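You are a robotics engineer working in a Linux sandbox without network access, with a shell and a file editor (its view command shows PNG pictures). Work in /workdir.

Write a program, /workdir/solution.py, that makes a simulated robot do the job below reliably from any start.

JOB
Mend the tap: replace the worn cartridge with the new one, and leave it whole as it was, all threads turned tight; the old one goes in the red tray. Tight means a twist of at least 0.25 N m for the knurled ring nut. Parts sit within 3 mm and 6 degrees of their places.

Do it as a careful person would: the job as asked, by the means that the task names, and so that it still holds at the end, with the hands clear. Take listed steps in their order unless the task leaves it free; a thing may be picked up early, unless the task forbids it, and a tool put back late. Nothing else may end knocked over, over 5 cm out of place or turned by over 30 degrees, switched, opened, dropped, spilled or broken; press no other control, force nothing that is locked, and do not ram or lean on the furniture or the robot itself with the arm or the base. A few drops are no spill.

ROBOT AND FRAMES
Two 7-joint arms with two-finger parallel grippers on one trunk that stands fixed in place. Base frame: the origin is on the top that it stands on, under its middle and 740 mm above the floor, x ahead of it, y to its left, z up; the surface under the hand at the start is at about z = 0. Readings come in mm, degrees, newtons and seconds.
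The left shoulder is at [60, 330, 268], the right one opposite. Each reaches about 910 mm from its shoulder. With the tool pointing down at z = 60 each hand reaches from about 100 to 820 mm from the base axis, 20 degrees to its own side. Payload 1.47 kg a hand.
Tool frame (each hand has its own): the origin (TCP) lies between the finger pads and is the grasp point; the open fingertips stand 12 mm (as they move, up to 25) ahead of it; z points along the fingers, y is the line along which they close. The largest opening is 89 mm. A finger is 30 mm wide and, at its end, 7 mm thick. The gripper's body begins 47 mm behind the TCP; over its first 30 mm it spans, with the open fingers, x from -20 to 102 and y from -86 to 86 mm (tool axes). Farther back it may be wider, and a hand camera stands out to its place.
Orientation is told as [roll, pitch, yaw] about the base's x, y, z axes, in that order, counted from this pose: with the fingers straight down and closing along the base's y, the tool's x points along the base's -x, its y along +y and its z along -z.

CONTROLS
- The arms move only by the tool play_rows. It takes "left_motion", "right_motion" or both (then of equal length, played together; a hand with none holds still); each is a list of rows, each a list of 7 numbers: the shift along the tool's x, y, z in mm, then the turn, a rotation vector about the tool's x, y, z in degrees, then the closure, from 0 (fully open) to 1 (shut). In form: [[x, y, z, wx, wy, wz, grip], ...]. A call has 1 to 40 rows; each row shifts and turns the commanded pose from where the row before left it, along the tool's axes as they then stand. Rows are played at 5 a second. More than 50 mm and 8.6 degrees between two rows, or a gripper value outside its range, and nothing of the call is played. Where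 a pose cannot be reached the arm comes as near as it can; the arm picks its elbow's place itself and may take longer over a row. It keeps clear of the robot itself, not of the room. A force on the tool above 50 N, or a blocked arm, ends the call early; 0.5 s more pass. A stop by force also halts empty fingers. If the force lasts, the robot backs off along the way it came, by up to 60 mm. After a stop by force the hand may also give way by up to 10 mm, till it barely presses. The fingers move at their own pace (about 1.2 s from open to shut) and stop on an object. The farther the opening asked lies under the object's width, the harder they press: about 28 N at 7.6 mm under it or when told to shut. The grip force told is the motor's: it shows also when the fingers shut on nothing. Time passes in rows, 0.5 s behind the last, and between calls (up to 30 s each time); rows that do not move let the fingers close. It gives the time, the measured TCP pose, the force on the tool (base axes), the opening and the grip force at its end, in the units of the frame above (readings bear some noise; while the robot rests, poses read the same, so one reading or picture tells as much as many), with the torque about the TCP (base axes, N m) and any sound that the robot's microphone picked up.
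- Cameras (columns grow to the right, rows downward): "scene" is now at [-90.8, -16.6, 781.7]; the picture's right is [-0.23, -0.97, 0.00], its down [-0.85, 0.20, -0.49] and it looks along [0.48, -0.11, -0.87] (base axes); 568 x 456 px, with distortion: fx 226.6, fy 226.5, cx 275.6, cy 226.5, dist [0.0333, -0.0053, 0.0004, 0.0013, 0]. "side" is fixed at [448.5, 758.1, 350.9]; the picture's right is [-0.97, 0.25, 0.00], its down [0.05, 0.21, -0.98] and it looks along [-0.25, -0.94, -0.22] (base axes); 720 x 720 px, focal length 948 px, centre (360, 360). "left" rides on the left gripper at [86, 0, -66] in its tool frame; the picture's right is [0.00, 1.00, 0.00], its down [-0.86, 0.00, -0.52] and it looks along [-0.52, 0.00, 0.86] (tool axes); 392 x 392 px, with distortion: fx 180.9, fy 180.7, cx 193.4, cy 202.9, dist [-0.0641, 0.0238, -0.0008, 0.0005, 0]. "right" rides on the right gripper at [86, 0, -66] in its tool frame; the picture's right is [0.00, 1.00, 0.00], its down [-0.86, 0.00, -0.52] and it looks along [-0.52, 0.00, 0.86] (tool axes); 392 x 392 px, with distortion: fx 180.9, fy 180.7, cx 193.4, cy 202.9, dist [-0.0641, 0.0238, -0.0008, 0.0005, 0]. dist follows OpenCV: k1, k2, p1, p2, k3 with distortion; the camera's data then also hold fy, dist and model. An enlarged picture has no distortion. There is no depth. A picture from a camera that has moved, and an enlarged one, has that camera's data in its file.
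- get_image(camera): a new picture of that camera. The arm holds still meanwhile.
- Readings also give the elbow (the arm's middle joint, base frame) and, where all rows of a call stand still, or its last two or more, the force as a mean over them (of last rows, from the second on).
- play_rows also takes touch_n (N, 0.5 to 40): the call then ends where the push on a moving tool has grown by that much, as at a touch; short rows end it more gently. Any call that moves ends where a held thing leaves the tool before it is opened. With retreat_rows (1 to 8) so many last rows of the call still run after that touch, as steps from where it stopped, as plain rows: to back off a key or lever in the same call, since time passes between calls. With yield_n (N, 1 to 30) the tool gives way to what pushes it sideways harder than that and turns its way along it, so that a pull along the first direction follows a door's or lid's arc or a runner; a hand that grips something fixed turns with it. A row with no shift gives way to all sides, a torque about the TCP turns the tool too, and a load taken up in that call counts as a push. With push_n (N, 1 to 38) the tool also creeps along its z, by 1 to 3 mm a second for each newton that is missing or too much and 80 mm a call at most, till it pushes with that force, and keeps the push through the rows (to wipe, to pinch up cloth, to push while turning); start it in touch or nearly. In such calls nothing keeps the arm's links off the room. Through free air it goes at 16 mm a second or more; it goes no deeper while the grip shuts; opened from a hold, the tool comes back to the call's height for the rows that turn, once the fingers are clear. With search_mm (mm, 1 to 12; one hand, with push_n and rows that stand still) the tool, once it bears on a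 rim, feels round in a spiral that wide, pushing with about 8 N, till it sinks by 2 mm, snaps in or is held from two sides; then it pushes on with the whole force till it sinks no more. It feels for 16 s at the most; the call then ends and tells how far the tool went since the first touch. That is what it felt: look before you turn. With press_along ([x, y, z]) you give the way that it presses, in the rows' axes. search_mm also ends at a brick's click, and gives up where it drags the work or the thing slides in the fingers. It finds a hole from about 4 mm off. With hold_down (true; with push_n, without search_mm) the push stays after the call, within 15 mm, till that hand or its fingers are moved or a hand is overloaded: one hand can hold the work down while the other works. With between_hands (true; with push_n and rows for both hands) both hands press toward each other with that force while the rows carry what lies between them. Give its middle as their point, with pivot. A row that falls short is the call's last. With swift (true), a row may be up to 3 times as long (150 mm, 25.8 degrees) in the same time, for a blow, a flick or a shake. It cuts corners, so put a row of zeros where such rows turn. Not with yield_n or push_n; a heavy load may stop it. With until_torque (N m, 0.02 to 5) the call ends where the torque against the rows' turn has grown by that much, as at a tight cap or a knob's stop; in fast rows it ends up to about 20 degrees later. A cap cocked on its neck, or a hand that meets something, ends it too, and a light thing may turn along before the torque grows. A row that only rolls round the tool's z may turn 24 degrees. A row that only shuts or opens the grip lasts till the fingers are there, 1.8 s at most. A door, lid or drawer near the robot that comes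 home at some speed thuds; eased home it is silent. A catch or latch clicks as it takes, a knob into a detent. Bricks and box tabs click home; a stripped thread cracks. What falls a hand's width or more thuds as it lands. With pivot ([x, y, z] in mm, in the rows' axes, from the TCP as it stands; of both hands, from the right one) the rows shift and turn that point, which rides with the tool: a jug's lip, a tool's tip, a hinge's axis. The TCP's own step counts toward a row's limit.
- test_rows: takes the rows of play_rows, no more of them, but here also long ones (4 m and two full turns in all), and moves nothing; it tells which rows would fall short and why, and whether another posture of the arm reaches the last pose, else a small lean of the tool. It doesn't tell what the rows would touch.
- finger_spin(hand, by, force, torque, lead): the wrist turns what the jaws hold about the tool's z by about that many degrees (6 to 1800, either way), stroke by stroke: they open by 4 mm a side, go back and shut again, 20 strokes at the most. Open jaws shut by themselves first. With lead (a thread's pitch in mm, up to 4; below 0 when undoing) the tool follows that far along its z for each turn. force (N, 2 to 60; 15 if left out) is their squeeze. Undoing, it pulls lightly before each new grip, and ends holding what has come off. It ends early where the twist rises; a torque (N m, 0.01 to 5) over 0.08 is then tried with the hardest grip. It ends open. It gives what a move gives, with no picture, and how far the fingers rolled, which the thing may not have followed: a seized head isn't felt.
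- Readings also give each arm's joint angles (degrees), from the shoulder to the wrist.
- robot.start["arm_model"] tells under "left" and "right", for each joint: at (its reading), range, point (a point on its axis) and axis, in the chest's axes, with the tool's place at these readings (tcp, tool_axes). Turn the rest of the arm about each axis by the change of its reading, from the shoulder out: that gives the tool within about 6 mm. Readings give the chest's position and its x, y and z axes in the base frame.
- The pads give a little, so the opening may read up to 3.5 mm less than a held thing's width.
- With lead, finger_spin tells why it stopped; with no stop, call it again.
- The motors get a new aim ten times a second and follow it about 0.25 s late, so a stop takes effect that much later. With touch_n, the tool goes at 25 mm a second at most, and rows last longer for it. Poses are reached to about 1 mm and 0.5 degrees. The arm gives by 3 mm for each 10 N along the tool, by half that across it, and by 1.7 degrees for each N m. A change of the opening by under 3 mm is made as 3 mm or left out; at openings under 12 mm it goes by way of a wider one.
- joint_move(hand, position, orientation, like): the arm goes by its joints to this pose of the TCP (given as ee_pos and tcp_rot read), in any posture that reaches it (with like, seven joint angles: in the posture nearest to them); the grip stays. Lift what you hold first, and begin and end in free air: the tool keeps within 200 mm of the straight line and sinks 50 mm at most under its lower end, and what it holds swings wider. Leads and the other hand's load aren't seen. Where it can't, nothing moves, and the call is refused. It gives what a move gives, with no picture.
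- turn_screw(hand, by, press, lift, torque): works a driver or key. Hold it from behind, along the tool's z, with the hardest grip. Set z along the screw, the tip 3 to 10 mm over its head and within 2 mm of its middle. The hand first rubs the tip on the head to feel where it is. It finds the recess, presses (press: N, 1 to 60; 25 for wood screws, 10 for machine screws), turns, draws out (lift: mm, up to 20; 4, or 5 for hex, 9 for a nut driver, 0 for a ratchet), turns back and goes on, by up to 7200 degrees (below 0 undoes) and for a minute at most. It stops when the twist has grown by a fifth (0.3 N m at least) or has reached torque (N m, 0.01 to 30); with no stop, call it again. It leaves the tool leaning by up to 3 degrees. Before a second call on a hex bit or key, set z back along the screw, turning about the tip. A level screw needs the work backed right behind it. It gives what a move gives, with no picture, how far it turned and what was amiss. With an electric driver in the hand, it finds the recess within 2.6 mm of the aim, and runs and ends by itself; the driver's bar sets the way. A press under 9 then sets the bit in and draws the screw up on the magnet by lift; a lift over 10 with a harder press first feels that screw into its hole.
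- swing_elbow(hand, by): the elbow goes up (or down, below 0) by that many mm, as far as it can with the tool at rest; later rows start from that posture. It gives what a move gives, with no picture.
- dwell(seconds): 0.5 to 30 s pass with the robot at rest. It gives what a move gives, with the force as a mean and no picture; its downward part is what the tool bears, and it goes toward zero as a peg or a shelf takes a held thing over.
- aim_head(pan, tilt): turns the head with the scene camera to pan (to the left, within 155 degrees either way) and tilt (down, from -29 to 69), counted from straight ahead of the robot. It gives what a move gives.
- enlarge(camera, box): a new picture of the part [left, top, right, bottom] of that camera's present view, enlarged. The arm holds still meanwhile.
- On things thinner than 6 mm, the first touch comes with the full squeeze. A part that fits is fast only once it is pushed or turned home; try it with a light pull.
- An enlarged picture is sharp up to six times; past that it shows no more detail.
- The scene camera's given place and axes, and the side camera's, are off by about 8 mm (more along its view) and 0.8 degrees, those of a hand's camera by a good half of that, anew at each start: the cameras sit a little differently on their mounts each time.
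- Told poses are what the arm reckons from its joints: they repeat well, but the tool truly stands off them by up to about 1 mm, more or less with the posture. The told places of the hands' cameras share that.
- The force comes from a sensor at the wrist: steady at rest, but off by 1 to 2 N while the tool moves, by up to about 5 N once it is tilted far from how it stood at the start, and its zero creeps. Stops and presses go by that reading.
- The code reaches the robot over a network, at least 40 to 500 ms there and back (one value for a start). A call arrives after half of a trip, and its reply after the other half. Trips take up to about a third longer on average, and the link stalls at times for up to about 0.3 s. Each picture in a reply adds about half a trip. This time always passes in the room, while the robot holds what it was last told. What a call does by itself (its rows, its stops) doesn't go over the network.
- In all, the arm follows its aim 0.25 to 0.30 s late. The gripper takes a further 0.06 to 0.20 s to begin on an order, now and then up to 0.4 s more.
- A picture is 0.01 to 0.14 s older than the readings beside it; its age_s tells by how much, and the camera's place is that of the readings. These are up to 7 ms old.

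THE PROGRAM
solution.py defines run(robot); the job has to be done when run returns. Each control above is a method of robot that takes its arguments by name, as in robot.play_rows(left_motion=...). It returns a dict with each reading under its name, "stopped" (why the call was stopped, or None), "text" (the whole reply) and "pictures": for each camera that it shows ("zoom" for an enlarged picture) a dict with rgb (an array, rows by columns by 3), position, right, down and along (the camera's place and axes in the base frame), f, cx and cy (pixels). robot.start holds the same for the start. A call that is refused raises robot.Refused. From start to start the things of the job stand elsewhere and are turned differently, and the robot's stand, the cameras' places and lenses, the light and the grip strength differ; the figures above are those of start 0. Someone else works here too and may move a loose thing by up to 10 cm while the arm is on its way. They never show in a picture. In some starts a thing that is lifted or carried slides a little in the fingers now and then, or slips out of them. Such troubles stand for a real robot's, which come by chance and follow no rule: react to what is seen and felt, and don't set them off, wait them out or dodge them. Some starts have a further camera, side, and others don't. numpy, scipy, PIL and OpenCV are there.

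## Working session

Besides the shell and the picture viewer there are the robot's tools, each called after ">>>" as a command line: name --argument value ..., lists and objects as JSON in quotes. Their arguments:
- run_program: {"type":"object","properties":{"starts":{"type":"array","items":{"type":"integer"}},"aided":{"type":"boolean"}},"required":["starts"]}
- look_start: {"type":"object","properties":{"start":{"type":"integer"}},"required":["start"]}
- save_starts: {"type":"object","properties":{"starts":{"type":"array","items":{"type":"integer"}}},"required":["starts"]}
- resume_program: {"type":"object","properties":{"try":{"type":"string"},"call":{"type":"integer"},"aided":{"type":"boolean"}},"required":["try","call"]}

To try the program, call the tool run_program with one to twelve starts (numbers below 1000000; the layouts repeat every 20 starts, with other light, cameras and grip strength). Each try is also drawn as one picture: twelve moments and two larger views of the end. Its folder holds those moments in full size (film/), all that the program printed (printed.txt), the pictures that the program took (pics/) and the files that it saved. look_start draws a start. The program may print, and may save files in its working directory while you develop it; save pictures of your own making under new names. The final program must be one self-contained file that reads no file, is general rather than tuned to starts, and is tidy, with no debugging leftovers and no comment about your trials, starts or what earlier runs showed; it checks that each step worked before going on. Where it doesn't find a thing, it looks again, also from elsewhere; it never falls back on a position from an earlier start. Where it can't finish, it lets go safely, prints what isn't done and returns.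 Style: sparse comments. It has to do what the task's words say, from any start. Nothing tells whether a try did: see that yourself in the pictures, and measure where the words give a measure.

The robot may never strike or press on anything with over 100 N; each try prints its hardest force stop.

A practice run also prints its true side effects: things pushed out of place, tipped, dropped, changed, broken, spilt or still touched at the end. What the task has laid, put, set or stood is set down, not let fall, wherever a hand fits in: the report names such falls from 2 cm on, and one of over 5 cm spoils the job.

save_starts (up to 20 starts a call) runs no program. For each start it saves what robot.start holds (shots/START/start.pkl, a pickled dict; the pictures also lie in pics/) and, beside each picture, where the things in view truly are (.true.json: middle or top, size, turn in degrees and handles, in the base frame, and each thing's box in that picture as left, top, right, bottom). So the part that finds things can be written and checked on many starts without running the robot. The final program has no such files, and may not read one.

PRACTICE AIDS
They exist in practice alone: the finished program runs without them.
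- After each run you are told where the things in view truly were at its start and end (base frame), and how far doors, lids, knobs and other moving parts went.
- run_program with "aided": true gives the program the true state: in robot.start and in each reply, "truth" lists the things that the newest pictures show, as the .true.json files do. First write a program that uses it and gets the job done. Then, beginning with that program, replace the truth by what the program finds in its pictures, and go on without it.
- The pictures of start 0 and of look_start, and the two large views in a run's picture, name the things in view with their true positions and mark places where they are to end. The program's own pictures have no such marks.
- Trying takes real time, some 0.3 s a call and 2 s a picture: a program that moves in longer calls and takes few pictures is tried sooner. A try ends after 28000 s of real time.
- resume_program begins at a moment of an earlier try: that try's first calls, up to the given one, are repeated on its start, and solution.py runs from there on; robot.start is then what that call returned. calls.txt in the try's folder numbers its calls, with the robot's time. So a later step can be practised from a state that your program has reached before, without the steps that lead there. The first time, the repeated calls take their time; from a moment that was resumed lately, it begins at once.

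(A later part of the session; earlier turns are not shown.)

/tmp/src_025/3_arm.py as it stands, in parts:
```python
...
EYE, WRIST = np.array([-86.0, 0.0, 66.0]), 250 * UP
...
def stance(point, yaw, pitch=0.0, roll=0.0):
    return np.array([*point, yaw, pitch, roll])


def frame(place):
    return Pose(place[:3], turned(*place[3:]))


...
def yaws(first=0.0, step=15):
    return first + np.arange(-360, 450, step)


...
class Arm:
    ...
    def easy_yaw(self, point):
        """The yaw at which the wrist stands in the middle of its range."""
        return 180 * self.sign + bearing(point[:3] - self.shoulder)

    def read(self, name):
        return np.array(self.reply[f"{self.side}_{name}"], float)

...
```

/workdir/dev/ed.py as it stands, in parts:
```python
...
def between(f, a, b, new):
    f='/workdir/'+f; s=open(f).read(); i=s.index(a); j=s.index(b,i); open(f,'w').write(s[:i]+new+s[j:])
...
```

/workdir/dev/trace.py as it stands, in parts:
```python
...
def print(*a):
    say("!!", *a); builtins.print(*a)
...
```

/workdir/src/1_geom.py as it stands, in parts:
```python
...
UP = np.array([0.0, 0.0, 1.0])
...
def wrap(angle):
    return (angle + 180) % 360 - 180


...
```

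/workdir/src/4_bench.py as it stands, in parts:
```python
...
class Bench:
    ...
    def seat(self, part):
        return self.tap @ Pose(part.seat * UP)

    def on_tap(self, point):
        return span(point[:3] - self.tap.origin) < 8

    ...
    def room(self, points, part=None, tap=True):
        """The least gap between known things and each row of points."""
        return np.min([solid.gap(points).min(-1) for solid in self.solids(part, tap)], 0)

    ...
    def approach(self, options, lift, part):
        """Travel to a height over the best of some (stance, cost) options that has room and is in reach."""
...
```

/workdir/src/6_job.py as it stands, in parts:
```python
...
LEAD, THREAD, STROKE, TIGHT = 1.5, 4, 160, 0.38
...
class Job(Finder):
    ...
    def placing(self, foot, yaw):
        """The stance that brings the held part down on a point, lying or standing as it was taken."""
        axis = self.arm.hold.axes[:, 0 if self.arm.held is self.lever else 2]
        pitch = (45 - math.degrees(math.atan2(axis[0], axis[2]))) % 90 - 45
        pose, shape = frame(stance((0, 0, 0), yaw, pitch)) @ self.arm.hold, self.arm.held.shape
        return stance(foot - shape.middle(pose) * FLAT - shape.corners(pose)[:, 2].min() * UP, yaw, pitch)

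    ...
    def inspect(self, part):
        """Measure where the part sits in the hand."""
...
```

```bash
cd /workdir; grep -n "!!" runs/027_start53/log.txt; W=190 ./lg 027_start53 13 200 | grep -n "" | sed -n '12,75p' | grep -v "stow\|  sight" | cut -c1-200; grep -h calibrate runs/027_*/log.txt | cut -c1-120
```

```text
111:!! dome: it is not held as it should be
114:!! dome: stopped in row 1 (left hand): the held thing left the tool; the commanded pose is now the measured one
12:      approach dome [269.9 100.4 131.  135.    0.    0. ] strain 3 room 101 q [ 38.3 -29.6   8.6 150.5   5.2  59.1  -2. ] 
13:    grasp dome #81 t=127 at l [269.9 100.6 131.2 134.9  -0.1   0.1] F=[1.1 3.3 1.2] w=52.4 [18s]
14:   #84 play_rows ['heard: pop']
15:    bear  to 139.2 dF [ 0.1  0.1 -0.3] #84 t=132 at l [270.5  99.9 137.4 134.8   0.    0.1] F=[ 0.   0.3 -0.1] w=52.4 
18:    inspect dome hold [ -0.8   0.2 -26.2] 45.1 err [0.7 0.3 0.2] 
19:    approach dome [390.1 -74.2  26.2  99.2  -0.1   0. ] strain -30 room 30 q [ 40.5  18.   11.  113.7  -4.1  49.  -27.5] 
20:    release dome #94 t=154 at l [389.8 -74.5  25.9  98.9   0.1   0. ] F=[-0.1  0.2  0.2] w=70.4 
22:transfer dome #96 t=155 at l [390.4 -74.   86.2  98.9   0.1   0. ] F=[0.  0.2 0.1] w=70.4 [64s]
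23:      approach ring nut [269.9 100.4 132.  135.    0.    0. ] strain 3 room 102 q [ 40.  -29.6   7.2 150.3   4.2  59.3  -0.8] 
24:    grasp ring nut #108 t=176 at l [269.9 100.7 132.4 134.5   0.3  -0.2] F=[0.  0.4 0.5] w=45.2 [22s]
25:    regrip  #111 t=182 at l [270.3 100.1 132.2  52.2   0.2  -0.4] F=[-0.6  0.9  1.6] w=44.9 
26:    regrip  #117 t=197 at l [270.4 100.5 132.5  52.2   0.1  -0.2] F=[-0.6  1.5  3.1] w=45.2 
27:    regrip  #124 t=214 at l [270.3 100.5 133.   52.6   0.1  -0.3] F=[0.1 0.  0.5] w=43.9 
28:    regrip  #132 t=231 at l [270.6 100.2 133.9  52.6   0.1   0.2] F=[0.2 0.1 0.1] w=44.9 
29:    regrip  #139 t=247 at l [270.4 100.3 134.6  52.4  -0.1  -0.2] F=[0.3 0.2 0.5] w=45.2 
30:    regrip  #145 t=262 at l [270.3 100.3 134.9  52.5   0.   -0.4] F=[0.3 0.2 0.5] w=43.9 
31:    regrip  #152 t=278 at l [270.3 100.  136.9  52.5   0.1   0.1] F=[-1.3 -2.2  2. ] w=44.9 
32:    regrip  #159 t=294 at l [270.4 100.4 136.9  52.4   0.4   0.2] F=[0.1 0.  0.6] w=45.2 
35:    inspect ring nut hold [ -0.7  -0.3 -24. ] -0.0 err [0.6 0.2 0.8] 
36:    approach ring nut [ 314.5 -174.5   24.   116.8    0.     0. ] strain 0 room 43 q [ 37.8  28.3  29.2 102.5 -16.5  53.7  11.2] [15s]
37:    release ring nut #170 t=321 at l [ 315.  -174.6   24.7  117.2   -0.1    0.1] F=[0.1 0.3 0.3] w=63.2 
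39:transfer ring nut #172 t=323 at l [ 315.3 -174.5   84.7  117.2    0.     0.1] F=[0.2 0.3 0.1] w=63.2 [284s]
40:      approach worn cartridge [269.9 100.4 149.  135.    0.    0. ] strain 3 room 109 q [ 26.2 -32.4  19.  148.2  11.5  63.1  -7.9] 
41:    grasp worn cartridge #182 t=341 at l [269.9 100.3 149.  134.9   0.1   0.2] F=[0.9 0.7 0.5] w=21.1 [20s]
42:    bear  to 157.0 dF [ 0.4  1.1 -6.8] #188 t=351 at l [269.8 100.2 158.6 134.9   0.    0.1] F=[ 0.6  1.4 -6.4] w=21.1 [16s]
45:    inspect worn cartridge hold [  0.7  -1.  -67. ] 45.1 err [-0.7  0.9  0.2] 
46:    approach worn cartridge [ 187.3 -112.8   71.   106.2    0.1    0. ] strain 0 room 27 q [ 35.7   1.2  38.2 123.9  -0.5  54.7   0.6] 
47:    find_tray  moved 3 [2. 1.] 
48:    release worn cartridge #197 t=369 at l [ 187.5 -113.2   71.2  106.3    0.4    0.3] F=[0.1 0.3 0.3] w=40.5 
50:transfer worn cartridge #199 t=371 at l [ 186.4 -113.4  131.3  106.2    0.2    0. ] F=[0.3 0.1 0.4] w=40.5 [66s]
51:      approach new cartridge [275.2  46.8 170.  135.    0.    0. ] strain 8 room 29 q [ 26.8 -19.8  25.3 145.   10.1  53.3  -0.4] 
53:    find_lug new cartridge err [ 0.6 -0.4  0. ] 0.0deg 
54:      approach new cartridge [348. -13.  67.  -6.   0.   0.] strain -136 room 19 q [  35.1    4.1   15.3  130.    -2.1   46.  -134.4] 
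56:    grasp new cartridge #216 t=398 at l [348.4 -12.6  66.8  -5.7   0.2   0.3] F=[0.1 0.2 0.5] w=21.1 [26s]
59:    inspect new cartridge hold [ -0.3   0.  -66.8] 164.7 err [ 0.1  0.5 -0. ] 0.0deg 
60:    approach new cartridge [270.5 100.3 148.9  15.3   0.2   0. ] strain -117 room 131 q [  32.9  -30.3   13.7  149.3    7.8   60.7 -123.5] 
63:    inspect new cartridge hold [  0.1   0.3 -66.8] 164.7 err [0.8 0.5 0.2] 0.4deg 
64:    bear  to 148.9 dF [0.1 1.2 5.6] #245 t=444 at l [270.4 100.4 148.9  15.2   0.2  -0.3] F=[0.3 1.3 5.4] w=21.1 [44s]
65:    release new cartridge #247 t=448 at l [270.5 100.5 149.8  15.2   0.3  -0.3] F=[0.1 0.2 0.4] w=40.1 
66:      bear  to 180.8 dF [-5.4  6.7 24.3] #257 t=466 at l [271.1  99.5 184.4  15.2  -0.2   0. ] F=[-5.2  6.9 24.7] w=0.0 [16s]
67:   #258 play_rows ['stopped in row 3 (left hand): the held thing left the tool; the commanded pose is now the measured one']
68:    press new cartridge #260 t=471 at l [270.9  98.9 194.3  15.2  -0.1   0.2] F=[0.2 0.3 0.3] w=40.8 [30s]
69:      approach new cartridge [269.9 100.4 205.    0.    0.    0. ] strain -132 room 161 q [  37.2  -30.8    9.5  148.8    5.3   61.7 -137.1] 
71:    check_seat new cartridge #265 t=475 at l [270.  100.5 205.    0.   -0.1   0.1] F=[0.  0.2 0.1] w=40.8 
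72:transfer new cartridge #265 t=475 at l [270.  100.5 205.    0.   -0.1   0.1] F=[0.  0.2 0.1] w=40.8 [149s]
73:      approach ring nut [ 314.9 -175.2   24.1  117.2    0.     0. ] strain 0 room 43 q [ 42.7  30.   23.4 103.8 -15.1  49.4  10.4] 
75:    grasp ring nut #274 t=493 at l [ 315.1 -175.6   23.9  117.2    0.     0. ] F=[-0.1  0.1  0.5] w=44.9 [20s]
  calibrate  error [ 6.5 -1.3  1.5 -0.  -0.3 -0.2] tap [220.2 150.1   0. ] 179.6 [0.2 0.1] [44s]
  calibrate  error [-1.7  0.5 11.9 -0.7  0.1  0.1] tap [169.7 149.8   0. ] 179.6 [-0.3 -0.2] [46s]
  calibrate  error [-2.4 -0.3  0.6 -0.1 -0.1 -0. ] tap [219.8 200.2   0. ] 179.4 [-0.2  0.2] [61s]
  calibrate  error [ 1.8 -2.2  1.4  0.6  0.1  0. ] tap [270.  100.1   0. ] -179.9 [0.  0.1] [56s]
  calibrate  error [ 0.5  4.1  4.6 -0.2  0.2  0. ] tap [170.2  99.9   0. ] 179.2 [ 0.2 -0.1] [55s]
  calibrate  error [ 0.4  0.5  2.5 -0.1  0.5  0.4] tap [269.9 100.4   0. ] 180.0 [-0.1  0.4] [59s]
  calibrate  error [ 2.3  0.9  0.6 -0.3 -0.2 -0.1] tap [219.8 149.7   0. ] 179.5 [-0.2 -0.3] [57s]
  calibrate  error [-1.5  3.3  2.5 -0.3 -0.3 -0.1] tap [170.4 149.5   0. ] 179.2 [ 0.4 -0.5] [60s]
  calibrate  error [ 0.   0.7  3.1 -0.1  0.   0. ] tap [220.1 150.4   0. ] 179.5 [0.1 0.4] [64s]
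  calibrate  error [ 5.2 -1.7 -9.4 -0.1  0.3 -0. ] tap [169.4 150.1   0. ] 179.7 [-0.6  0.1] [47s]
  calibrate  error [-0.4 -0.8  5.3  0.3  0.1  0.1] tap [170.3 150.1   0. ] 179.5 [0.3 0.1] [63s]
  calibrate  error [-0.6  0.5  8.   0.   0.1  0. ] tap [270.5 100.5   0. ] -179.9 [0.5 0.5] [41s]
```

```bash
cd /workdir && sed -n '103,135p' runs/027_start53/log.txt | grep -v test_rows | cut -c1-230
```

```text
    release ring nut #343 t=647 at l [270.4 101.2 132.8  85.8   0.2   0. ] F=[0.2 0.2 0.6] w=63.2 
      sight ring nut [0.55] [269.7 100.2 108. ] 180.0 err [-0.3  0.2  0. ] 
    check_seat ring nut #345 t=649 at l [270.1 100.9 205.9  85.8   0.2   0. ] F=[0.1 0.4 0.8] w=63.2 
transfer ring nut #345 t=649 at l [270.1 100.9 205.9  85.8   0.2   0. ] F=[0.1 0.4 0.8] w=63.2 [310s]
      approach dome [389.8 -75.4  26.1 114.    0.    0. ] strain -15 room 29 q [ 42.9  20.8   8.4 115.2  -4.6  44.4 -11.7] 
      sight dome [0.63] [390.  -75.6   0.1] 144.0 err [1.  0.4 0.1] 
    grasp dome #355 t=666 at l [389.6 -75.4  25.7 113.7  -0.1  -0.3] F=[0.2 0.3 1. ] w=50.7 [18s]
    inspect RAISED Mishap('it is not held as it should be') #356 t=668 at l [389.9 -75.8  65.6 113.7  -0.1  -0.3] F=[0.2 0.3 0.3] w=46.9 []
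!! dome: it is not held as it should be
   #357 play_rows ['stopped in row 1 (left hand): the held thing left the tool; the commanded pose is now the measured one']
    free_hands RAISED Mishap('stopped in row 1 (left hand): the held thing left the tool; the commanded pose is now the measured one') #357 t=669 at l [389.9 -75.8  65.4 113.7  -0.1  -0.3] F=[0.1 0.2 0.4] w=0.0 []
!! dome: stopped in row 1 (left hand): the held thing left the tool; the commanded pose is now the measured one
      release dome #359 t=674 at l [389.9 -75.8  65.4 113.7  -0.1  -0.3] F=[0.2 0.2 0.4] w=70.0 
      stow  right [ 469.2 -405.2  329.9  -39.9   -0.1   -0.1] q [  13.5  -13.2  -21.   113.1   -4.9   79.3 -146.2] left [389.9 -76.  204.7 113.8  -0.1  -0.3] q [ 41.4  11.4  10.4 106.9  -2.6  61.8 -13.4] right [ 469.2 -405.2  329.
    free_hands  #362 t=677 at l [389.9 -76.  204.7 113.8  -0.1  -0.3] F=[0.3 0.3 0.6] w=70.0 
      approach dome [390.3 -75.9 200.  120.    0.    0. ] strain -9 room 73 q [ 41.7  11.6   9.9 107.4  -2.4  61.1  -7.4] 
        approach dome [388.7 -75.4 200.  210.    0.    0. ] strain 81 room 52 q [ 47.8  11.4   3.4 107.6  -0.7  61.   81.3] 
      identify dome at [388.7 -75.4   0. ] [[0.73, 0.74]] -> 0.72 (array([380.7, -74.4,  16.4]), 0, 0) err [0.7 0.6 0. ] 
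    search dome {'name': 'chrome dome', 'centre': [380.0, -75.0, 17.0], 'size': [51.0, 51.0, 33.0], 'yaw': -106.0, 'tilt': 0, 'foot_top_z': [0.0, 33.0]} [15s]
  recover dome #371 t=688 at l [388.8 -75.4 199.8 209.9   0.    0. ] F=[0.3 0.2 0.7] w=70.0 [26s]
      approach dome [380.7 -74.4  26.  105.6   0.    0. ] strain -23 room 38 q [ 42.4  19.8   9.8 116.9  -5.   43.7 -19.2] 
      sight dome [0.65] [381.  -74.8   0. ] -14.4 err [1.  0.2 0. ] 
    grasp dome #379 t=706 at l [381.  -75.   26.1 105.6   0.   -0.2] F=[0.2 0.2 0.8] w=50.7 [20s]
      sight dome [0.63] [380.8 -75.7  40.9] -14.3 err [-0.2 -0.7  0.9] 
      sight dome [0.59] [380.6 -74.9  40. ] -14.3 err [-0.4  0.1  0. ] 
    inspect dome hold [  0.1   0.4 -26.1] -120.0 err [-0.4  0.1  0. ] 
    approach dome [270.3 100.6 131.2 135.    0.    0. ] strain 2 room 115 q [ 38.9 -30.1   7.8 149.2   4.6  60.9  -2. ] 
      sight dome [0.58] [270.1 100.8 178.7] 14.7 err [ 0.1 -0.2  1.7] 
    inspect dome hold [  0.4   0.2 -21.4] -120.0 err [ 0.1 -0.2  1.7] 
   #395 play_rows ['heard: snap']
    bear  to 126.5 dF [-4.   5.2 18.6] #395 t=736 at l [270.6  99.7 127.5 135.2   0.4   0. ] F=[-3.9  5.6 19.1] w=50.3 [16s]
    release dome #397 t=739 at l [269.7 100.  127.5 135.2   0.4   0. ] F=[0.3 0.4 0.6] w=70.0 
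    press dome #404 t=752 at l [269.2 101.  173.3 135.2  -0.1   0.2] F=[0.2 0.4 0.6] w=70.7 
```

```bash
cd /workdir && cat > /tmp/e6.py <<'EOF'
exec(open('/workdir/dev/ed.py').read())
between(J,'''            goal, cost = stance(centre, yaw), 0
''','''        return options
''','''            goal, facing = stance(centre, yaw), (part.pose.heading - yaw) % 360
            strain = abs(wrap(self.tap.heading - facing - self.arm.easy_yaw(self.tap.origin)))
            sightline = np.linspace(frame(goal)(EYE + 60 * UP), centre, 30)
            hidden = not self.on_tap(centre) and self.room(sightline, part) < 10
            askew = abs(facing - part.facing) if part is self.new else 0
            options.append((goal, 100 * (strain > 155) + 40 * hidden + 0.3 * askew))
''')
between(J,'''        if part.facing is not None:
            choices = yaws(seat.heading''','''        self.inspect(part)
        if part.facing''','''        best = self.arm.easy_yaw(seat.origin) + STROKE / 2 if part is self.nut else seat.heading - arm.hold.heading
        choices = [best] if part is self.nut else yaws(best, 15 if part.facing is None else 360)
        options = [(self.placing(seat.origin, yaw), 5 * abs(wrap(yaw - best))) for yaw in choices]
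        yaw = self.approach(options, lift, part)[3]
''')
EOF
python3 /tmp/e6.py; python3 - <<'EOF'
import numpy as np
print(np.arange(-360,450,360))
EOF
grep -n "def yaws" -A2 src/3_arm.py; ./mk dev/trace.py dev/drop.py
```

```text
[-360    0  360]
36:def yaws(first=0.0, step=15):
37-    return first + np.arange(-360, 450, step)
38-
```

>>> run_program --starts '[2,10,13,14,6,8,9,15]' --aided true

```text
start 2: the program ran to its end; ended at 1372 s after 889 calls; force stops 0; side effects: none; picture: runs/028_start2/film.png
truly, at the start (base frame, mm): new cartridge middle [202.0, -14.0, 39.0], turned 87.0 degrees; chrome dome middle [170.0, 200.0, 122.0], turned -90.0 degrees; mixer lever middle [136.0, 200.0, 158.0], turned -90.0 degrees; scrap top [173.0, -155.0, 4.0], turned -76.0 degrees; leaflet middle [413.0, 230.0, 133.0], turned -89.0 degrees
truly, at the end (base frame, mm): new cartridge middle [168.0, 200.0, 121.0], turned -91.0 degrees; chrome dome middle [170.0, 200.0, 122.0], turned -171.0 degrees; mixer lever middle [136.0, 202.0, 158.0], turned -93.0 degrees; worn cartridge middle [173.0, -158.0, 43.0], turned -121.0 degrees; scrap top [173.0, -155.0, 4.0], turned -76.0 degrees; red tray middle [173.0, -155.0, 13.0], turned -76.0 degrees
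lever: the held thing left the tool
dome: the held thing left the tool
ring nut: stopped in row 5 (left hand): the held thing left the tool; the commanded pose is now the measured one
ring nut: stopped in row 6 (left hand): the held thing left the tool; the commanded pose is now the measured one
dome: the held thing left the tool

start 10: the program ran to its end; ended at 479 s after 299 calls; force stops 0; side effects: none; picture: runs/028_start10/film.png
truly, at the start (base frame, mm): new cartridge middle [319.0, 210.0, 39.0], turned 103.0 degrees; chrome dome middle [220.0, 200.0, 122.0], turned -90.0 degrees; mixer lever middle [186.0, 200.0, 158.0], turned -90.0 degrees; scrap top [165.0, -12.0, 4.0], turned -103.0 degrees; leaflet middle [512.0, 223.0, 133.0], turned -85.0 degrees; contact glue tube middle [540.0, 710.0, 75.0], turned -99.0 degrees; red tray middle [165.0, -12.0, 13.0], turned -103.0 degrees
truly, at the end (base frame, mm): new cartridge middle [319.0, 210.0, 39.0], turned 103.0 degrees; knurled ring nut middle [298.0, 148.0, 9.0], turned 28.0 degrees; chrome dome middle [316.0, 325.0, 17.0], turned 14.0 degrees; mixer lever middle [321.0, 24.0, 14.0], turned -140.0 degrees; worn cartridge middle [218.0, 200.0, 121.0], turned -90.0 degrees; scrap top [165.0, -12.0, 4.0], turned -103.0 degrees; leaflet middle [512.0, 223.0, 133.0], turned -85.0 degrees
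ring nut: the held thing left the tool
ring nut: the hand has no room
ring nut: the hand has no room
ring nut: the hand has no room
ring nut: the hand has no room
ring nut: the hand has no room
ring nut: the hand has no room
ring nut: the hand has no room
Stopped: the ring nut could not be handled. Not done: unscrew the ring nut, put the worn cartridge in the tray, fit the new cartridge, tighten the ring nut, snap the dome on, snap the lever on.

start 13: the program ran to its end; ended at 356 s after 232 calls; force stops 0; side effects: none; picture: runs/028_start13/film.png
truly, at the start (base frame, mm): new cartridge middle [346.0, -12.0, 39.0], turned -111.0 degrees; chrome dome middle [270.0, 100.0, 122.0], turned -90.0 degrees; mixer lever middle [236.0, 100.0, 158.0], turned -90.0 degrees; scrap top [188.0, -111.0, 4.0], turned -136.0 degrees; leaflet middle [495.0, 218.0, 133.0], turned -86.0 degrees; red tray middle [188.0, -111.0, 13.0], turned -136.0 degrees
truly, at the end (base frame, mm): new cartridge middle [346.0, -12.0, 39.0], turned -111.0 degrees; chrome dome middle [270.0, 100.0, 122.0], turned -90.0 degrees; mixer lever middle [362.0, 377.0, 17.0], turned -76.0 degrees; worn cartridge middle [269.0, 100.0, 121.0], turned -90.0 degrees; scrap top [188.0, -111.0, 4.0], turned -136.0 degrees; leaflet middle [495.0, 218.0, 133.0], turned -86.0 degrees
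lever: the held thing left the tool
lever: the hand has no room
lever: the hand has no room
lever: the hand has no room
lever: the hand has no room
lever: the hand has no room
lever: the hand has no room
lever: the hand has no room
Stopped: the lever could not be handled. Not done: take the lever off, take the dome off, unscrew the ring nut, put the worn cartridge in the tray, fit the new cartridge, tighten the ring nut, snap the dome on, snap the lever on.

start 14: the program ran to its end; ended at 730 s after 554 calls; force stops 0; side effects: none; picture: runs/028_start14/film.png
truly, at the start (base frame, mm): new cartridge middle [231.0, 4.0, 39.0], turned 93.0 degrees; chrome dome middle [220.0, 150.0, 122.0], turned -90.0 degrees; mixer lever middle [186.0, 150.0, 158.0], turned -90.0 degrees; worn cartridge middle [218.0, 150.0, 121.0], turned -90.0 degrees; scrap top [129.0, -37.0, 4.0], turned -2.0 degrees; leaflet middle [487.0, 345.0, 133.0], turned -111.0 degrees; red tray middle [129.0, -37.0, 13.0], turned -2.0 degrees
truly, at the end (base frame, mm): new cartridge middle [167.0, 42.0, 15.0], turned -58.0 degrees; knurled ring nut middle [391.0, -75.0, 9.0], turned 1.0 degrees; chrome dome middle [290.0, -49.0, 17.0], turned -103.0 degrees; mixer lever middle [367.0, 47.0, 14.0], turned -132.0 degrees; worn cartridge middle [124.0, -41.0, 43.0], turned -65.0 degrees; scrap top [128.0, -38.0, 4.0], turned -2.0 degrees; leaflet middle [487.0, 345.0, 133.0], turned -111.0 degrees
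ring nut: the held thing left the tool
new cartridge: the held thing left the tool
new cartridge: the hand has no room
new cartridge: the hand has no room
new cartridge: the hand has no room
new cartridge: the hand has no room
new cartridge: the hand has no room
new cartridge: the hand has no room
new cartridge: the hand has no room
Stopped: the new cartridge could not be handled. Not done: fit the new cartridge, tighten the ring nut, snap the dome on, snap the lever on.

start 6: the program ran to its end; ended at 756 s after 538 calls; force stops 0; side effects: none; picture: runs/028_start6/film.png
truly, at the start (base frame, mm): new cartridge middle [293.0, -21.0, 39.0], turned -7.0 degrees; chrome dome middle [220.0, 150.0, 122.0], turned -90.0 degrees; mixer lever middle [186.0, 150.0, 158.0], turned -90.0 degrees; scrap top [277.0, -179.0, 4.0], turned -69.0 degrees; leaflet middle [492.0, 273.0, 133.0], turned -74.0 degrees; contact glue tube middle [540.0, 660.0, 75.0], turned -99.0 degrees; red tray middle [277.0, -179.0, 13.0], turned -69.0 degrees
truly, at the end (base frame, mm): new cartridge middle [293.0, -21.0, 39.0], turned -7.0 degrees; knurled ring nut middle [220.0, 150.0, 117.0], turned -90.0 degrees; chrome dome middle [303.0, -71.0, 26.0], turned -72.0 degrees; mixer lever middle [354.0, 106.0, 14.0], turned -160.0 degrees; worn cartridge middle [219.0, 150.0, 121.0], turned -90.0 degrees; scrap top [278.0, -182.0, 4.0], turned -69.0 degrees; leaflet middle [492.0, 273.0, 133.0], turned -74.0 degrees; red tray middle [278.0, -182.0, 13.0], turned -69.0 degrees
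lever: the held thing left the tool
lever: it does not sit right in the hand
dome: the held thing left the tool
Stopped: the dome was not found. Not done: take the dome off, unscrew the ring nut, put the worn cartridge in the tray, fit the new cartridge, tighten the ring nut, snap the dome on, snap the lever on.

start 8: the program ran to its end; ended at 304 s after 225 calls; force stops 0; side effects: none; picture: runs/028_start8/film.png
truly, at the start (base frame, mm): new cartridge middle [165.0, 116.0, 39.0], turned -72.0 degrees; chrome dome middle [270.0, 250.0, 122.0], turned -90.0 degrees; mixer lever middle [236.0, 250.0, 158.0], turned -90.0 degrees; worn cartridge middle [268.0, 250.0, 121.0], turned -90.0 degrees; scrap top [357.0, 55.0, 4.0], turned -83.0 degrees; leaflet middle [511.0, 395.0, 133.0], turned -87.0 degrees; red tray middle [357.0, 55.0, 13.0], turned -83.0 degrees
truly, at the end (base frame, mm): new cartridge middle [165.0, 116.0, 39.0], turned -72.0 degrees; chrome dome middle [270.0, 250.0, 122.0], turned -90.0 degrees; mixer lever middle [192.0, 59.0, 17.0], turned 4.0 degrees; worn cartridge middle [268.0, 250.0, 121.0], turned -90.0 degrees; scrap top [357.0, 55.0, 4.0], turned -83.0 degrees; leaflet middle [511.0, 395.0, 133.0], turned -87.0 degrees
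lever: stopped in row 7 (left hand): the held thing left the tool; the commanded pose is now the measured one
lever: the hand has no room
lever: the hand has no room
lever: the hand has no room
lever: the hand has no room
lever: the hand has no room
lever: the hand has no room
lever: the hand has no room
Stopped: the lever could not be handled. Not done: take the lever off, take the dome off, unscrew the ring nut, put the worn cartridge in the tray, fit the new cartridge, tighten the ring nut, snap the dome on, snap the lever on.

start 9: the program ran to its end; ended at 837 s after 620 calls; force stops 0; side effects: tp worn was dropped, not set down; picture: runs/028_start9/film.png
truly, at the start (base frame, mm): new cartridge middle [257.0, 39.0, 39.0], turned -165.0 degrees; chrome dome middle [320.0, 150.0, 122.0], turned -90.0 degrees; mixer lever middle [286.0, 150.0, 158.0], turned -90.0 degrees; worn cartridge middle [318.0, 150.0, 121.0], turned -90.0 degrees; scrap top [264.0, -150.0, 4.0], turned -85.0 degrees; leaflet middle [561.0, 299.0, 133.0], turned -107.0 degrees; contact glue tube middle [640.0, 660.0, 75.0], turned -99.0 degrees; red tray middle [264.0, -150.0, 13.0], turned -85.0 degrees
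truly, at the end (base frame, mm): new cartridge middle [257.0, 39.0, 39.0], turned -165.0 degrees; knurled ring nut middle [465.0, 0.0, 9.0], turned 26.0 degrees; chrome dome middle [364.0, 0.0, 17.0], turned -2.0 degrees; mixer lever middle [282.0, 325.0, 14.0], turned -91.0 degrees; worn cartridge middle [292.0, -101.0, 31.0], turned -54.0 degrees; scrap top [264.0, -150.0, 4.0], turned -85.0 degrees; leaflet middle [561.0, 299.0, 133.0], turned -107.0 degrees; red tray middle [264.0, -150.0, 13.0], turned -85.0 degrees
dome: the held thing left the tool
worn cartridge: the held thing left the tool
Stopped: the worn cartridge was not found. Not done: put the worn cartridge in the tray, fit the new cartridge, tighten the ring nut, snap the dome on, snap the lever on.

start 15: the program ran to its end; ended at 811 s after 707 calls; force stops 1, the hardest at 65 N; side effects: none; picture: runs/028_start15/film.png
truly, at the start (base frame, mm): new cartridge middle [111.0, -1.0, 39.0], turned 177.0 degrees; chrome dome middle [170.0, 150.0, 122.0], turned -90.0 degrees; mixer lever middle [136.0, 150.0, 158.0], turned -90.0 degrees; scrap top [164.0, -161.0, 4.0], turned -80.0 degrees; leaflet middle [423.0, 204.0, 133.0], turned -78.0 degrees; contact glue tube middle [490.0, 660.0, 75.0], turned -99.0 degrees
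truly, at the end (base frame, mm): new cartridge middle [312.0, -250.0, 14.0], turned -157.0 degrees; knurled ring nut middle [438.0, -102.0, 9.0], turned -18.0 degrees; chrome dome middle [339.0, -127.0, 17.0], turned -88.0 degrees; mixer lever middle [271.0, -24.0, 14.0], turned -148.0 degrees; worn cartridge middle [161.0, -166.0, 43.0], turned -109.0 degrees; scrap top [163.0, -161.0, 4.0], turned -79.0 degrees; red tray middle [163.0, -161.0, 13.0], turned -79.0 degrees
lever: the held thing left the tool
new cartridge: the held thing left the tool
new cartridge: stopped in row 5 (right hand): the force on the tool passed its limit at 65 N (the readings are from after the stop) (hand on the other arm); the commanded pose is now the measured one
new cartridge: it cannot be passed to the other hand
new cartridge: it cannot be passed to the other hand
new cartridge: it cannot be passed to the other hand
new cartridge: it cannot be passed to the other hand
new cartridge: it cannot be passed to the other hand
new cartridge: it cannot be passed to the other hand
Stopped: the new cartridge could not be handled. Not done: fit the new cartridge, tighten the ring nut, snap the dome on, snap the lever on.
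```

```bash
cd /workdir; for s in 8 13; do echo == $s; grep -v "test_rows\|stow\|  sight" runs/028_start$s/log.txt | sed -n '4,26p' | cut -c1-250; done
```

```text
== 8
survey  #52 t=60 at l [270.5 248.9 249.8 156.3  -0.2   0. ] F=[ 0.1 -0.1  0.5] w=88.8 [63s]
      approach lever [270.5 249.5 167.  179.9   0.    0. ] strain 21 room 101 q [  5.8 -53.7  12.  157.4  10.1  76.1  10.1] 
    grasp lever #62 t=74 at l [270.8 249.9 166.5 179.7   0.3   0. ] F=[0.  0.1 0.8] w=41.6 
   #67 play_rows ['heard: pop']
    bear  to 174.5 dF [-3.9  1.7 -1.2] #67 t=80 at l [271.1 249.4 175.8 179.7   0.   -0.1] F=[-3.5  1.6 -0.9] w=41.6 
    inspect lever hold [  0.7  -0.2 -22.5] -0.0 err [ 0.1  0.2 -0.4] -0.3deg 
   #73 play_rows ['stopped in row 7 (left hand): the held thing left the tool; the commanded pose is now the measured one']
    approach RAISED Mishap('stopped in row 7 (left hand): the held thing left the tool; the commanded pose is now the measured one') #73 t=89 at l [240.2  49.9 112.4 182.8   0.4  -0.1] F=[ 0.1 -0.2  0.2] w=10.1 []
!! lever: stopped in row 7 (left hand): the held thing left the tool; the commanded pose is now the measured one
      release lever #76 t=94 at l [240.3  49.5 111.  182.8   0.4  -0.2] F=[0.1 0.2 0.1] w=60.9 
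    free_hands  #79 t=96 at l [240.   50.3 205.3 182.9   0.5  -0.2] F=[0.3 0.  0.3] w=60.9 
      approach lever [239.7  49.8 200.  120.    0.    0. ] strain -3 room 112 q [ 42.1 -26.2  14.2 146.    7.1  59.5  -8.6] 
        approach lever [234.4  52.1 200.  210.    0.    0. ] strain 88 room 101 q [ 35.3 -28.2  20.8 146.6  11.2  60.4  78.2] 
      identify lever at [234.4  52.1   0. ] [[0.51, 0.58]] -> 0.50 (array([227. ,  60.2,  20.9]), 90, -85) TILTED [192.0, 59.0, 17.0] 90 yaw 4.0 z [-10.0, 44.0] 
      approach lever [216.  20. 200. 120.   0.   0.] strain 3 room 113 q [ 51.8 -22.5  10.7 143.5   4.9  58.8  -0.9] 
        approach lever [202.8  29.8 200.   30.    0.    0. ] strain -85 room 88 q [ 68.2 -25.7  -3.4 146.4  -1.8  59.1 -83.7] 
      identify lever at [202.8  29.8   0. ] [[0.67, 0.67]] -> 0.64 (array([224.6,  59.6,  20.9]), 90, -86) TILTED [192.0, 59.0, 17.0] 90 yaw 4.0 z [-10.0, 44.0] [18s]
    search lever {'name': 'mixer lever', 'centre': [192.0, 59.0, 17.0], 'size': [42.0, 109.0, 27.0], 'yaw': 4.0, 'tilt': 90, 'foot_top_z': [-10.0, 44.0]} [39s]
        approach RAISED NoRoom('the hand has no room') #98 t=119 at l [202.7  30.8 200.1  30.2   0.   -0.3] F=[0.  0.  0.4] w=60.9 []
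        approach RAISED NoRoom('the hand has no room') #103 t=97 at r [ 469.9 -260.2  330.   -39.9   -0.1    0. ] F=[ 0.2 -0.4  0.1] w=0.0 []
!! lever: the hand has no room
    free_hands  #107 t=133 at l [289.9 400.8 329.5 180.   -0.1   0.1] F=[0.  0.5 0.3] w=60.9 
      approach lever [224.6  59.6 200.  120.    0.    0. ] strain -1 room 106 q [ 46.1 -29.5  11.6 148.7   6.5  60.6  -6.8] 
== 13
survey  #48 t=53 at l [270.5  99.9 250.2 132.4  -0.2  -0.1] F=[-0.7  0.2 -0.1] w=88.8 [60s]
      approach lever [270.  100.  167.  179.5   0.    0. ] strain 47 room 99 q [ 23.7 -33.7  20.7 145.7  12.4  66.9  35.6] 
    grasp lever #55 t=69 at l [270.1 100.2 167.  179.4  -0.1   0. ] F=[-0.5 -0.2  0.2] w=41.6 
   #59 play_rows ['heard: pop']
    bear  to 175.0 dF [-1.8  2.2 -1.6] #59 t=74 at l [270.5  99.5 174.8 179.4  -0.2  -0.1] F=[-2.3  1.9 -1.6] w=41.6 
    inspect lever hold [ -0.1   0.1 -23. ] -0.2 err [-0.2  0.3  0.8] -0.8deg 
    approach lever [290.  250.1  23.  130.8  -0.1   0. ] strain -30 room 23 q [ 24.5 -38.1  -6.2 170.   -5.3  48.1 -25.7] 
#### DROP lever transfer:lever/park:lever #66 t=86 at l [290.5 249.6  98.3 131.1   0.   -0.1] F=[-0.7 -0.2 -0.2] w=0.0
  park RAISED Mishap('the held thing left the tool') #66 t=86 at l [290.5 249.6  98.3 131.1   0.   -0.1] F=[-0.7 -0.2 -0.2] w=0.0 []
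!! lever: the held thing left the tool
      release lever #68 t=91 at l [290.4 249.6  98.2 131.1   0.   -0.1] F=[-0.7 -0.3  0. ] w=60.7 
    free_hands  #71 t=93 at l [289.8 250.  205.1 131.    0.   -0.2] F=[-0.8 -0.7  0. ] w=60.7 
      approach lever [290.4 249.5 200.  150.    0.    0. ] strain -11 room 89 q [ 21.1 -46.9  -1.7 159.4  -1.4  67.5  -9.9] 
        approach lever [308. 248. 200. 240.   0.   0.] strain 78 room 113 q [  8.5 -42.7   8.6 156.9   6.4  65.8  72.1] 
      identify lever at [308. 248.   0.] [[0.08, 0.18]] -> 0.07  
      approach lever [380. 304. 200. 150.   0.   0.] strain -25 room 30 q [ 22.3 -28.7 -16.3 147.6  -8.8  60.6 -18. ] 
        approach lever [374.1 315.2 200.  240.    0.    0. ] strain 63 room 51 q [  4.2 -29.   -1.5 148.7  -0.7  60.6  63. ] 
      identify lever at [374.1 315.2   0. ] [[0.36, 0.38]] -> 0.21  [19s]
      approach lever [328. 172. 200. 150.   0.   0.] strain 1 room 38 q [ 33.4 -30.3  -2.6 149.7  -1.6  60.6   1.7] 
        approach lever [320.1 161.6 200.  240.    0.    0. ] strain 93 room 53 q [ 15.4 -31.6  16.2 149.7   9.5  61.3  84.1] 
      identify lever at [320.1 161.6   5. ] [[0.53, 0.65]] -> 0.33 (array([320.9, 152.9,  35.9]), 90, -1) TILTED [362.0, 377.0, 17.0] 90 yaw -76.0 z [-10.0, 44.0] [16s]
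      approach lever [280. 192. 200. 150.   0.   0.] strain 2 room 37 q [ 35.8 -43.   -3.6 157.4  -2.5  65.5   3.9] 
        approach lever [270.3 180.9 200.  240.    0.    0. ] strain 95 room 43 q [ 25.9 -43.7   8.4 157.4   6.3  66.2  88.9] 
```

```bash
cd /workdir && for s in 10 14; do echo == $s; grep -v "test_rows\|stow\|  sight" runs/028_start$s/log.txt | tac | sed '/#### DROP/q' | tac | head -22 | cut -c1-250; done
```

```text
== 10
#### DROP ring nut transfer:ring/park:ring/approach #173 t=299 at l [306.  146.8 197.8 144.6  -0.2  -0.2] F=[ 0.4 -0.3  0.5] w=0.0
    approach RAISED Mishap('the held thing left the tool') #173 t=299 at l [306.  146.8 197.8 144.6  -0.2  -0.2] F=[ 0.4 -0.3  0.5] w=0.0 []
!! ring nut: the held thing left the tool
      release ring nut #175 t=303 at l [306.  146.8 197.7 144.6  -0.2  -0.2] F=[0.5 0.1 0.3] w=64.0 
    free_hands  #178 t=304 at l [305.5 147.1 204.9 144.6  -0.1  -0.2] F=[ 0.5 -0.2  0.3] w=64.0 
      approach ring nut [306.5 146.5 200.  150.    0.    0. ] strain 7 room 77 q [ 28.  -31.5   7.9 150.4   4.9  60.8   2.5] 
        approach ring nut [303.7 146.7 200.   60.    0.    0. ] strain -83 room 44 q [ 45.7 -31.8  -8.  150.5  -4.8  61.  -78.5] 
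      identify ring nut at [303.7 146.7   1.3] [[0.91, 0.91]] -> 0.81 (array([299.2, 148.7,   8.9]), 0, 0) err [1.2 0.7 0. ] 
    search ring nut {'name': 'knurled ring nut', 'centre': [298.0, 148.0, 9.0], 'size': [44.0, 44.0, 18.0], 'yaw': 28.0, 'tilt': 0, 'foot_top_z': [0.0, 18.0]} 
        approach RAISED NoRoom('the hand has no room') #187 t=314 at l [303.4 146.3 199.8  60.3   0.   -0.1] F=[ 0.6 -0.1  0.5] w=64.0 []
        approach RAISED NoRoom('the hand has no room') #191 t=306 at r [ 470.1 -303.7  330.2  -40.    -0.2    0. ] F=[ 0.1  0.3 -0.2] w=0.0 []
!! ring nut: the hand has no room
    free_hands  #195 t=323 at l [289.3 399.8 329.3 180.1   0.1   0.2] F=[ 0.6 -0.3  0.6] w=64.0 
      approach ring nut [299.2 148.7 200.  150.    0.    0. ] strain 7 room 70 q [ 20.  -33.9  15.7 151.2   9.8  62.1  -1.3] 
        approach ring nut [298.8 148.9 200.   60.    0.    0. ] strain -83 room 39 q [ 38.9 -32.6  -1.5 151.3  -0.9  61.3 -82. ] 
      identify ring nut at [298.8 148.9   2.4] [[0.92, 0.92]] -> 0.81 (array([299.2, 148.7,   8.9]), 0, 0) err [1.2 0.7 0. ] 
    search ring nut {'name': 'knurled ring nut', 'centre': [298.0, 148.0, 9.0], 'size': [44.0, 44.0, 18.0], 'yaw': 28.0, 'tilt': 0, 'foot_top_z': [0.0, 18.0]} 
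        approach RAISED NoRoom('the hand has no room') #204 t=340 at l [298.9 148.5 199.7  60.    0.    0. ] F=[0.9 0.  0.7] w=64.0 []
        approach RAISED NoRoom('the hand has no room') #208 t=329 at r [ 470.1 -303.7  330.1  -40.    -0.2    0. ] F=[-0.1  0.2  0. ] w=63.6 []
!! ring nut: the hand has no room
    free_hands  #212 t=348 at l [289.4 400.2 329.3 179.9  -0.1   0.3] F=[ 0.8 -0.1  0.7] w=64.0 
      approach ring nut [299.2 148.7 200.  150.    0.    0. ] strain 7 room 70 q [ 25.3 -33.1  10.8 151.2   6.9  61.7   1.3] 
== 14
#### DROP new cartridge transfer:new/mount:new/approach #366 t=490 at l [229.6   2.8 148.3 184.1   0.3  -0.3] F=[-0.3  0.2 -0.3] w=0.0
    approach RAISED Mishap('the held thing left the tool') #366 t=490 at l [229.6   2.8 148.3 184.1   0.3  -0.3] F=[-0.3  0.2 -0.3] w=0.0 []
!! new cartridge: the held thing left the tool
      release new cartridge #368 t=494 at l [229.6   3.  148.3 184.1   0.3  -0.1] F=[-0.4  0.1 -0.5] w=40.3 
    free_hands  #371 t=495 at l [229.4   3.2 205.5 184.1   0.4   0. ] F=[-0.4  0.   0. ] w=40.3 
      approach new cartridge [229.5   2.7 200.  120.    0.    0. ] strain 3 room 112 q [ 42.3 -18.7  19.  139.7   7.1  58.2  -3.5] 
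        approach new cartridge [234.2   2.4 200.   30.    0.    0. ] strain -88 room 104 q [ 54.  -17.3   7.5 139.3   2.7  57.8 -90.3] 
      identify new cartridge at [234.2   2.4   0. ] [[0.14, 0.18]] -> 0.00  
      approach new cartridge [248. -28. 200. 120.   0.   0.] strain 2 room 119 q [ 42.6 -11.1  18.7 133.    4.4  57.7  -1.5] 
        approach new cartridge [246.7 -34.5 200.   30.    0.    0. ] strain -87 room 124 q [ 49.8  -9.8  12.5 132.1   2.6  57.6 -89.4] 
      identify new cartridge at [246.7 -34.5   0. ] [[0.24, 0.28]] -> 0.00  
      approach new cartridge [284. -12. 200. 120.   0.   0.] strain -3 room 138 q [ 43.  -10.   13.1 132.3   2.9  57.3  -5.5] 
        approach new cartridge [304.9 -17.8 200.  210.    0.    0. ] strain 85 room 93 q [ 34.7  -7.1  19.5 129.2   2.8  57.3  82.5] 
      identify new cartridge at [304.9 -17.8   0. ] [[0.3, 0.41]] -> 0.00  
      approach new cartridge [312. -76. 200. 120.   0.   0.] strain -2 room 143 q [ 37.4   3.4  21.  117.9  -1.3  58.9  -1. ] 
        approach new cartridge [320.6 -71.3 200.  210.    0.    0. ] strain 87 room 137 q [ 38.7   3.4  18.5 118.   -1.2  58.7  87.8] 
      identify new cartridge at [320.6 -71.3   0. ] [[0.28, 0.33]] -> 0.00  
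      approach new cartridge [232.  40. 200. 120.   0.   0.] strain -1 room 85 q [ 50.1 -24.4   8.4 145.2   4.2  58.9  -4.2] 
        approach new cartridge [224.   51.1 200.  210.    0.    0. ] strain 90 room 70 q [ 32.9 -30.1  24.4 147.4  13.8  61.   77.7] 
      identify new cartridge at [224.   51.1   0. ] [[0.32, 0.35]] -> 0.18  
      approach new cartridge [268.  68. 200. 120.   0.   0.] strain -8 room 81 q [ 47.1 -24.7   3.9 145.6   2.   59.2 -10.4] 
        approach new cartridge [264.6  82.1 200.  210.    0.    0. ] strain 80 room 61 q [ 29.4 -29.5  19.3 147.9  11.   60.5  70.9] 
```

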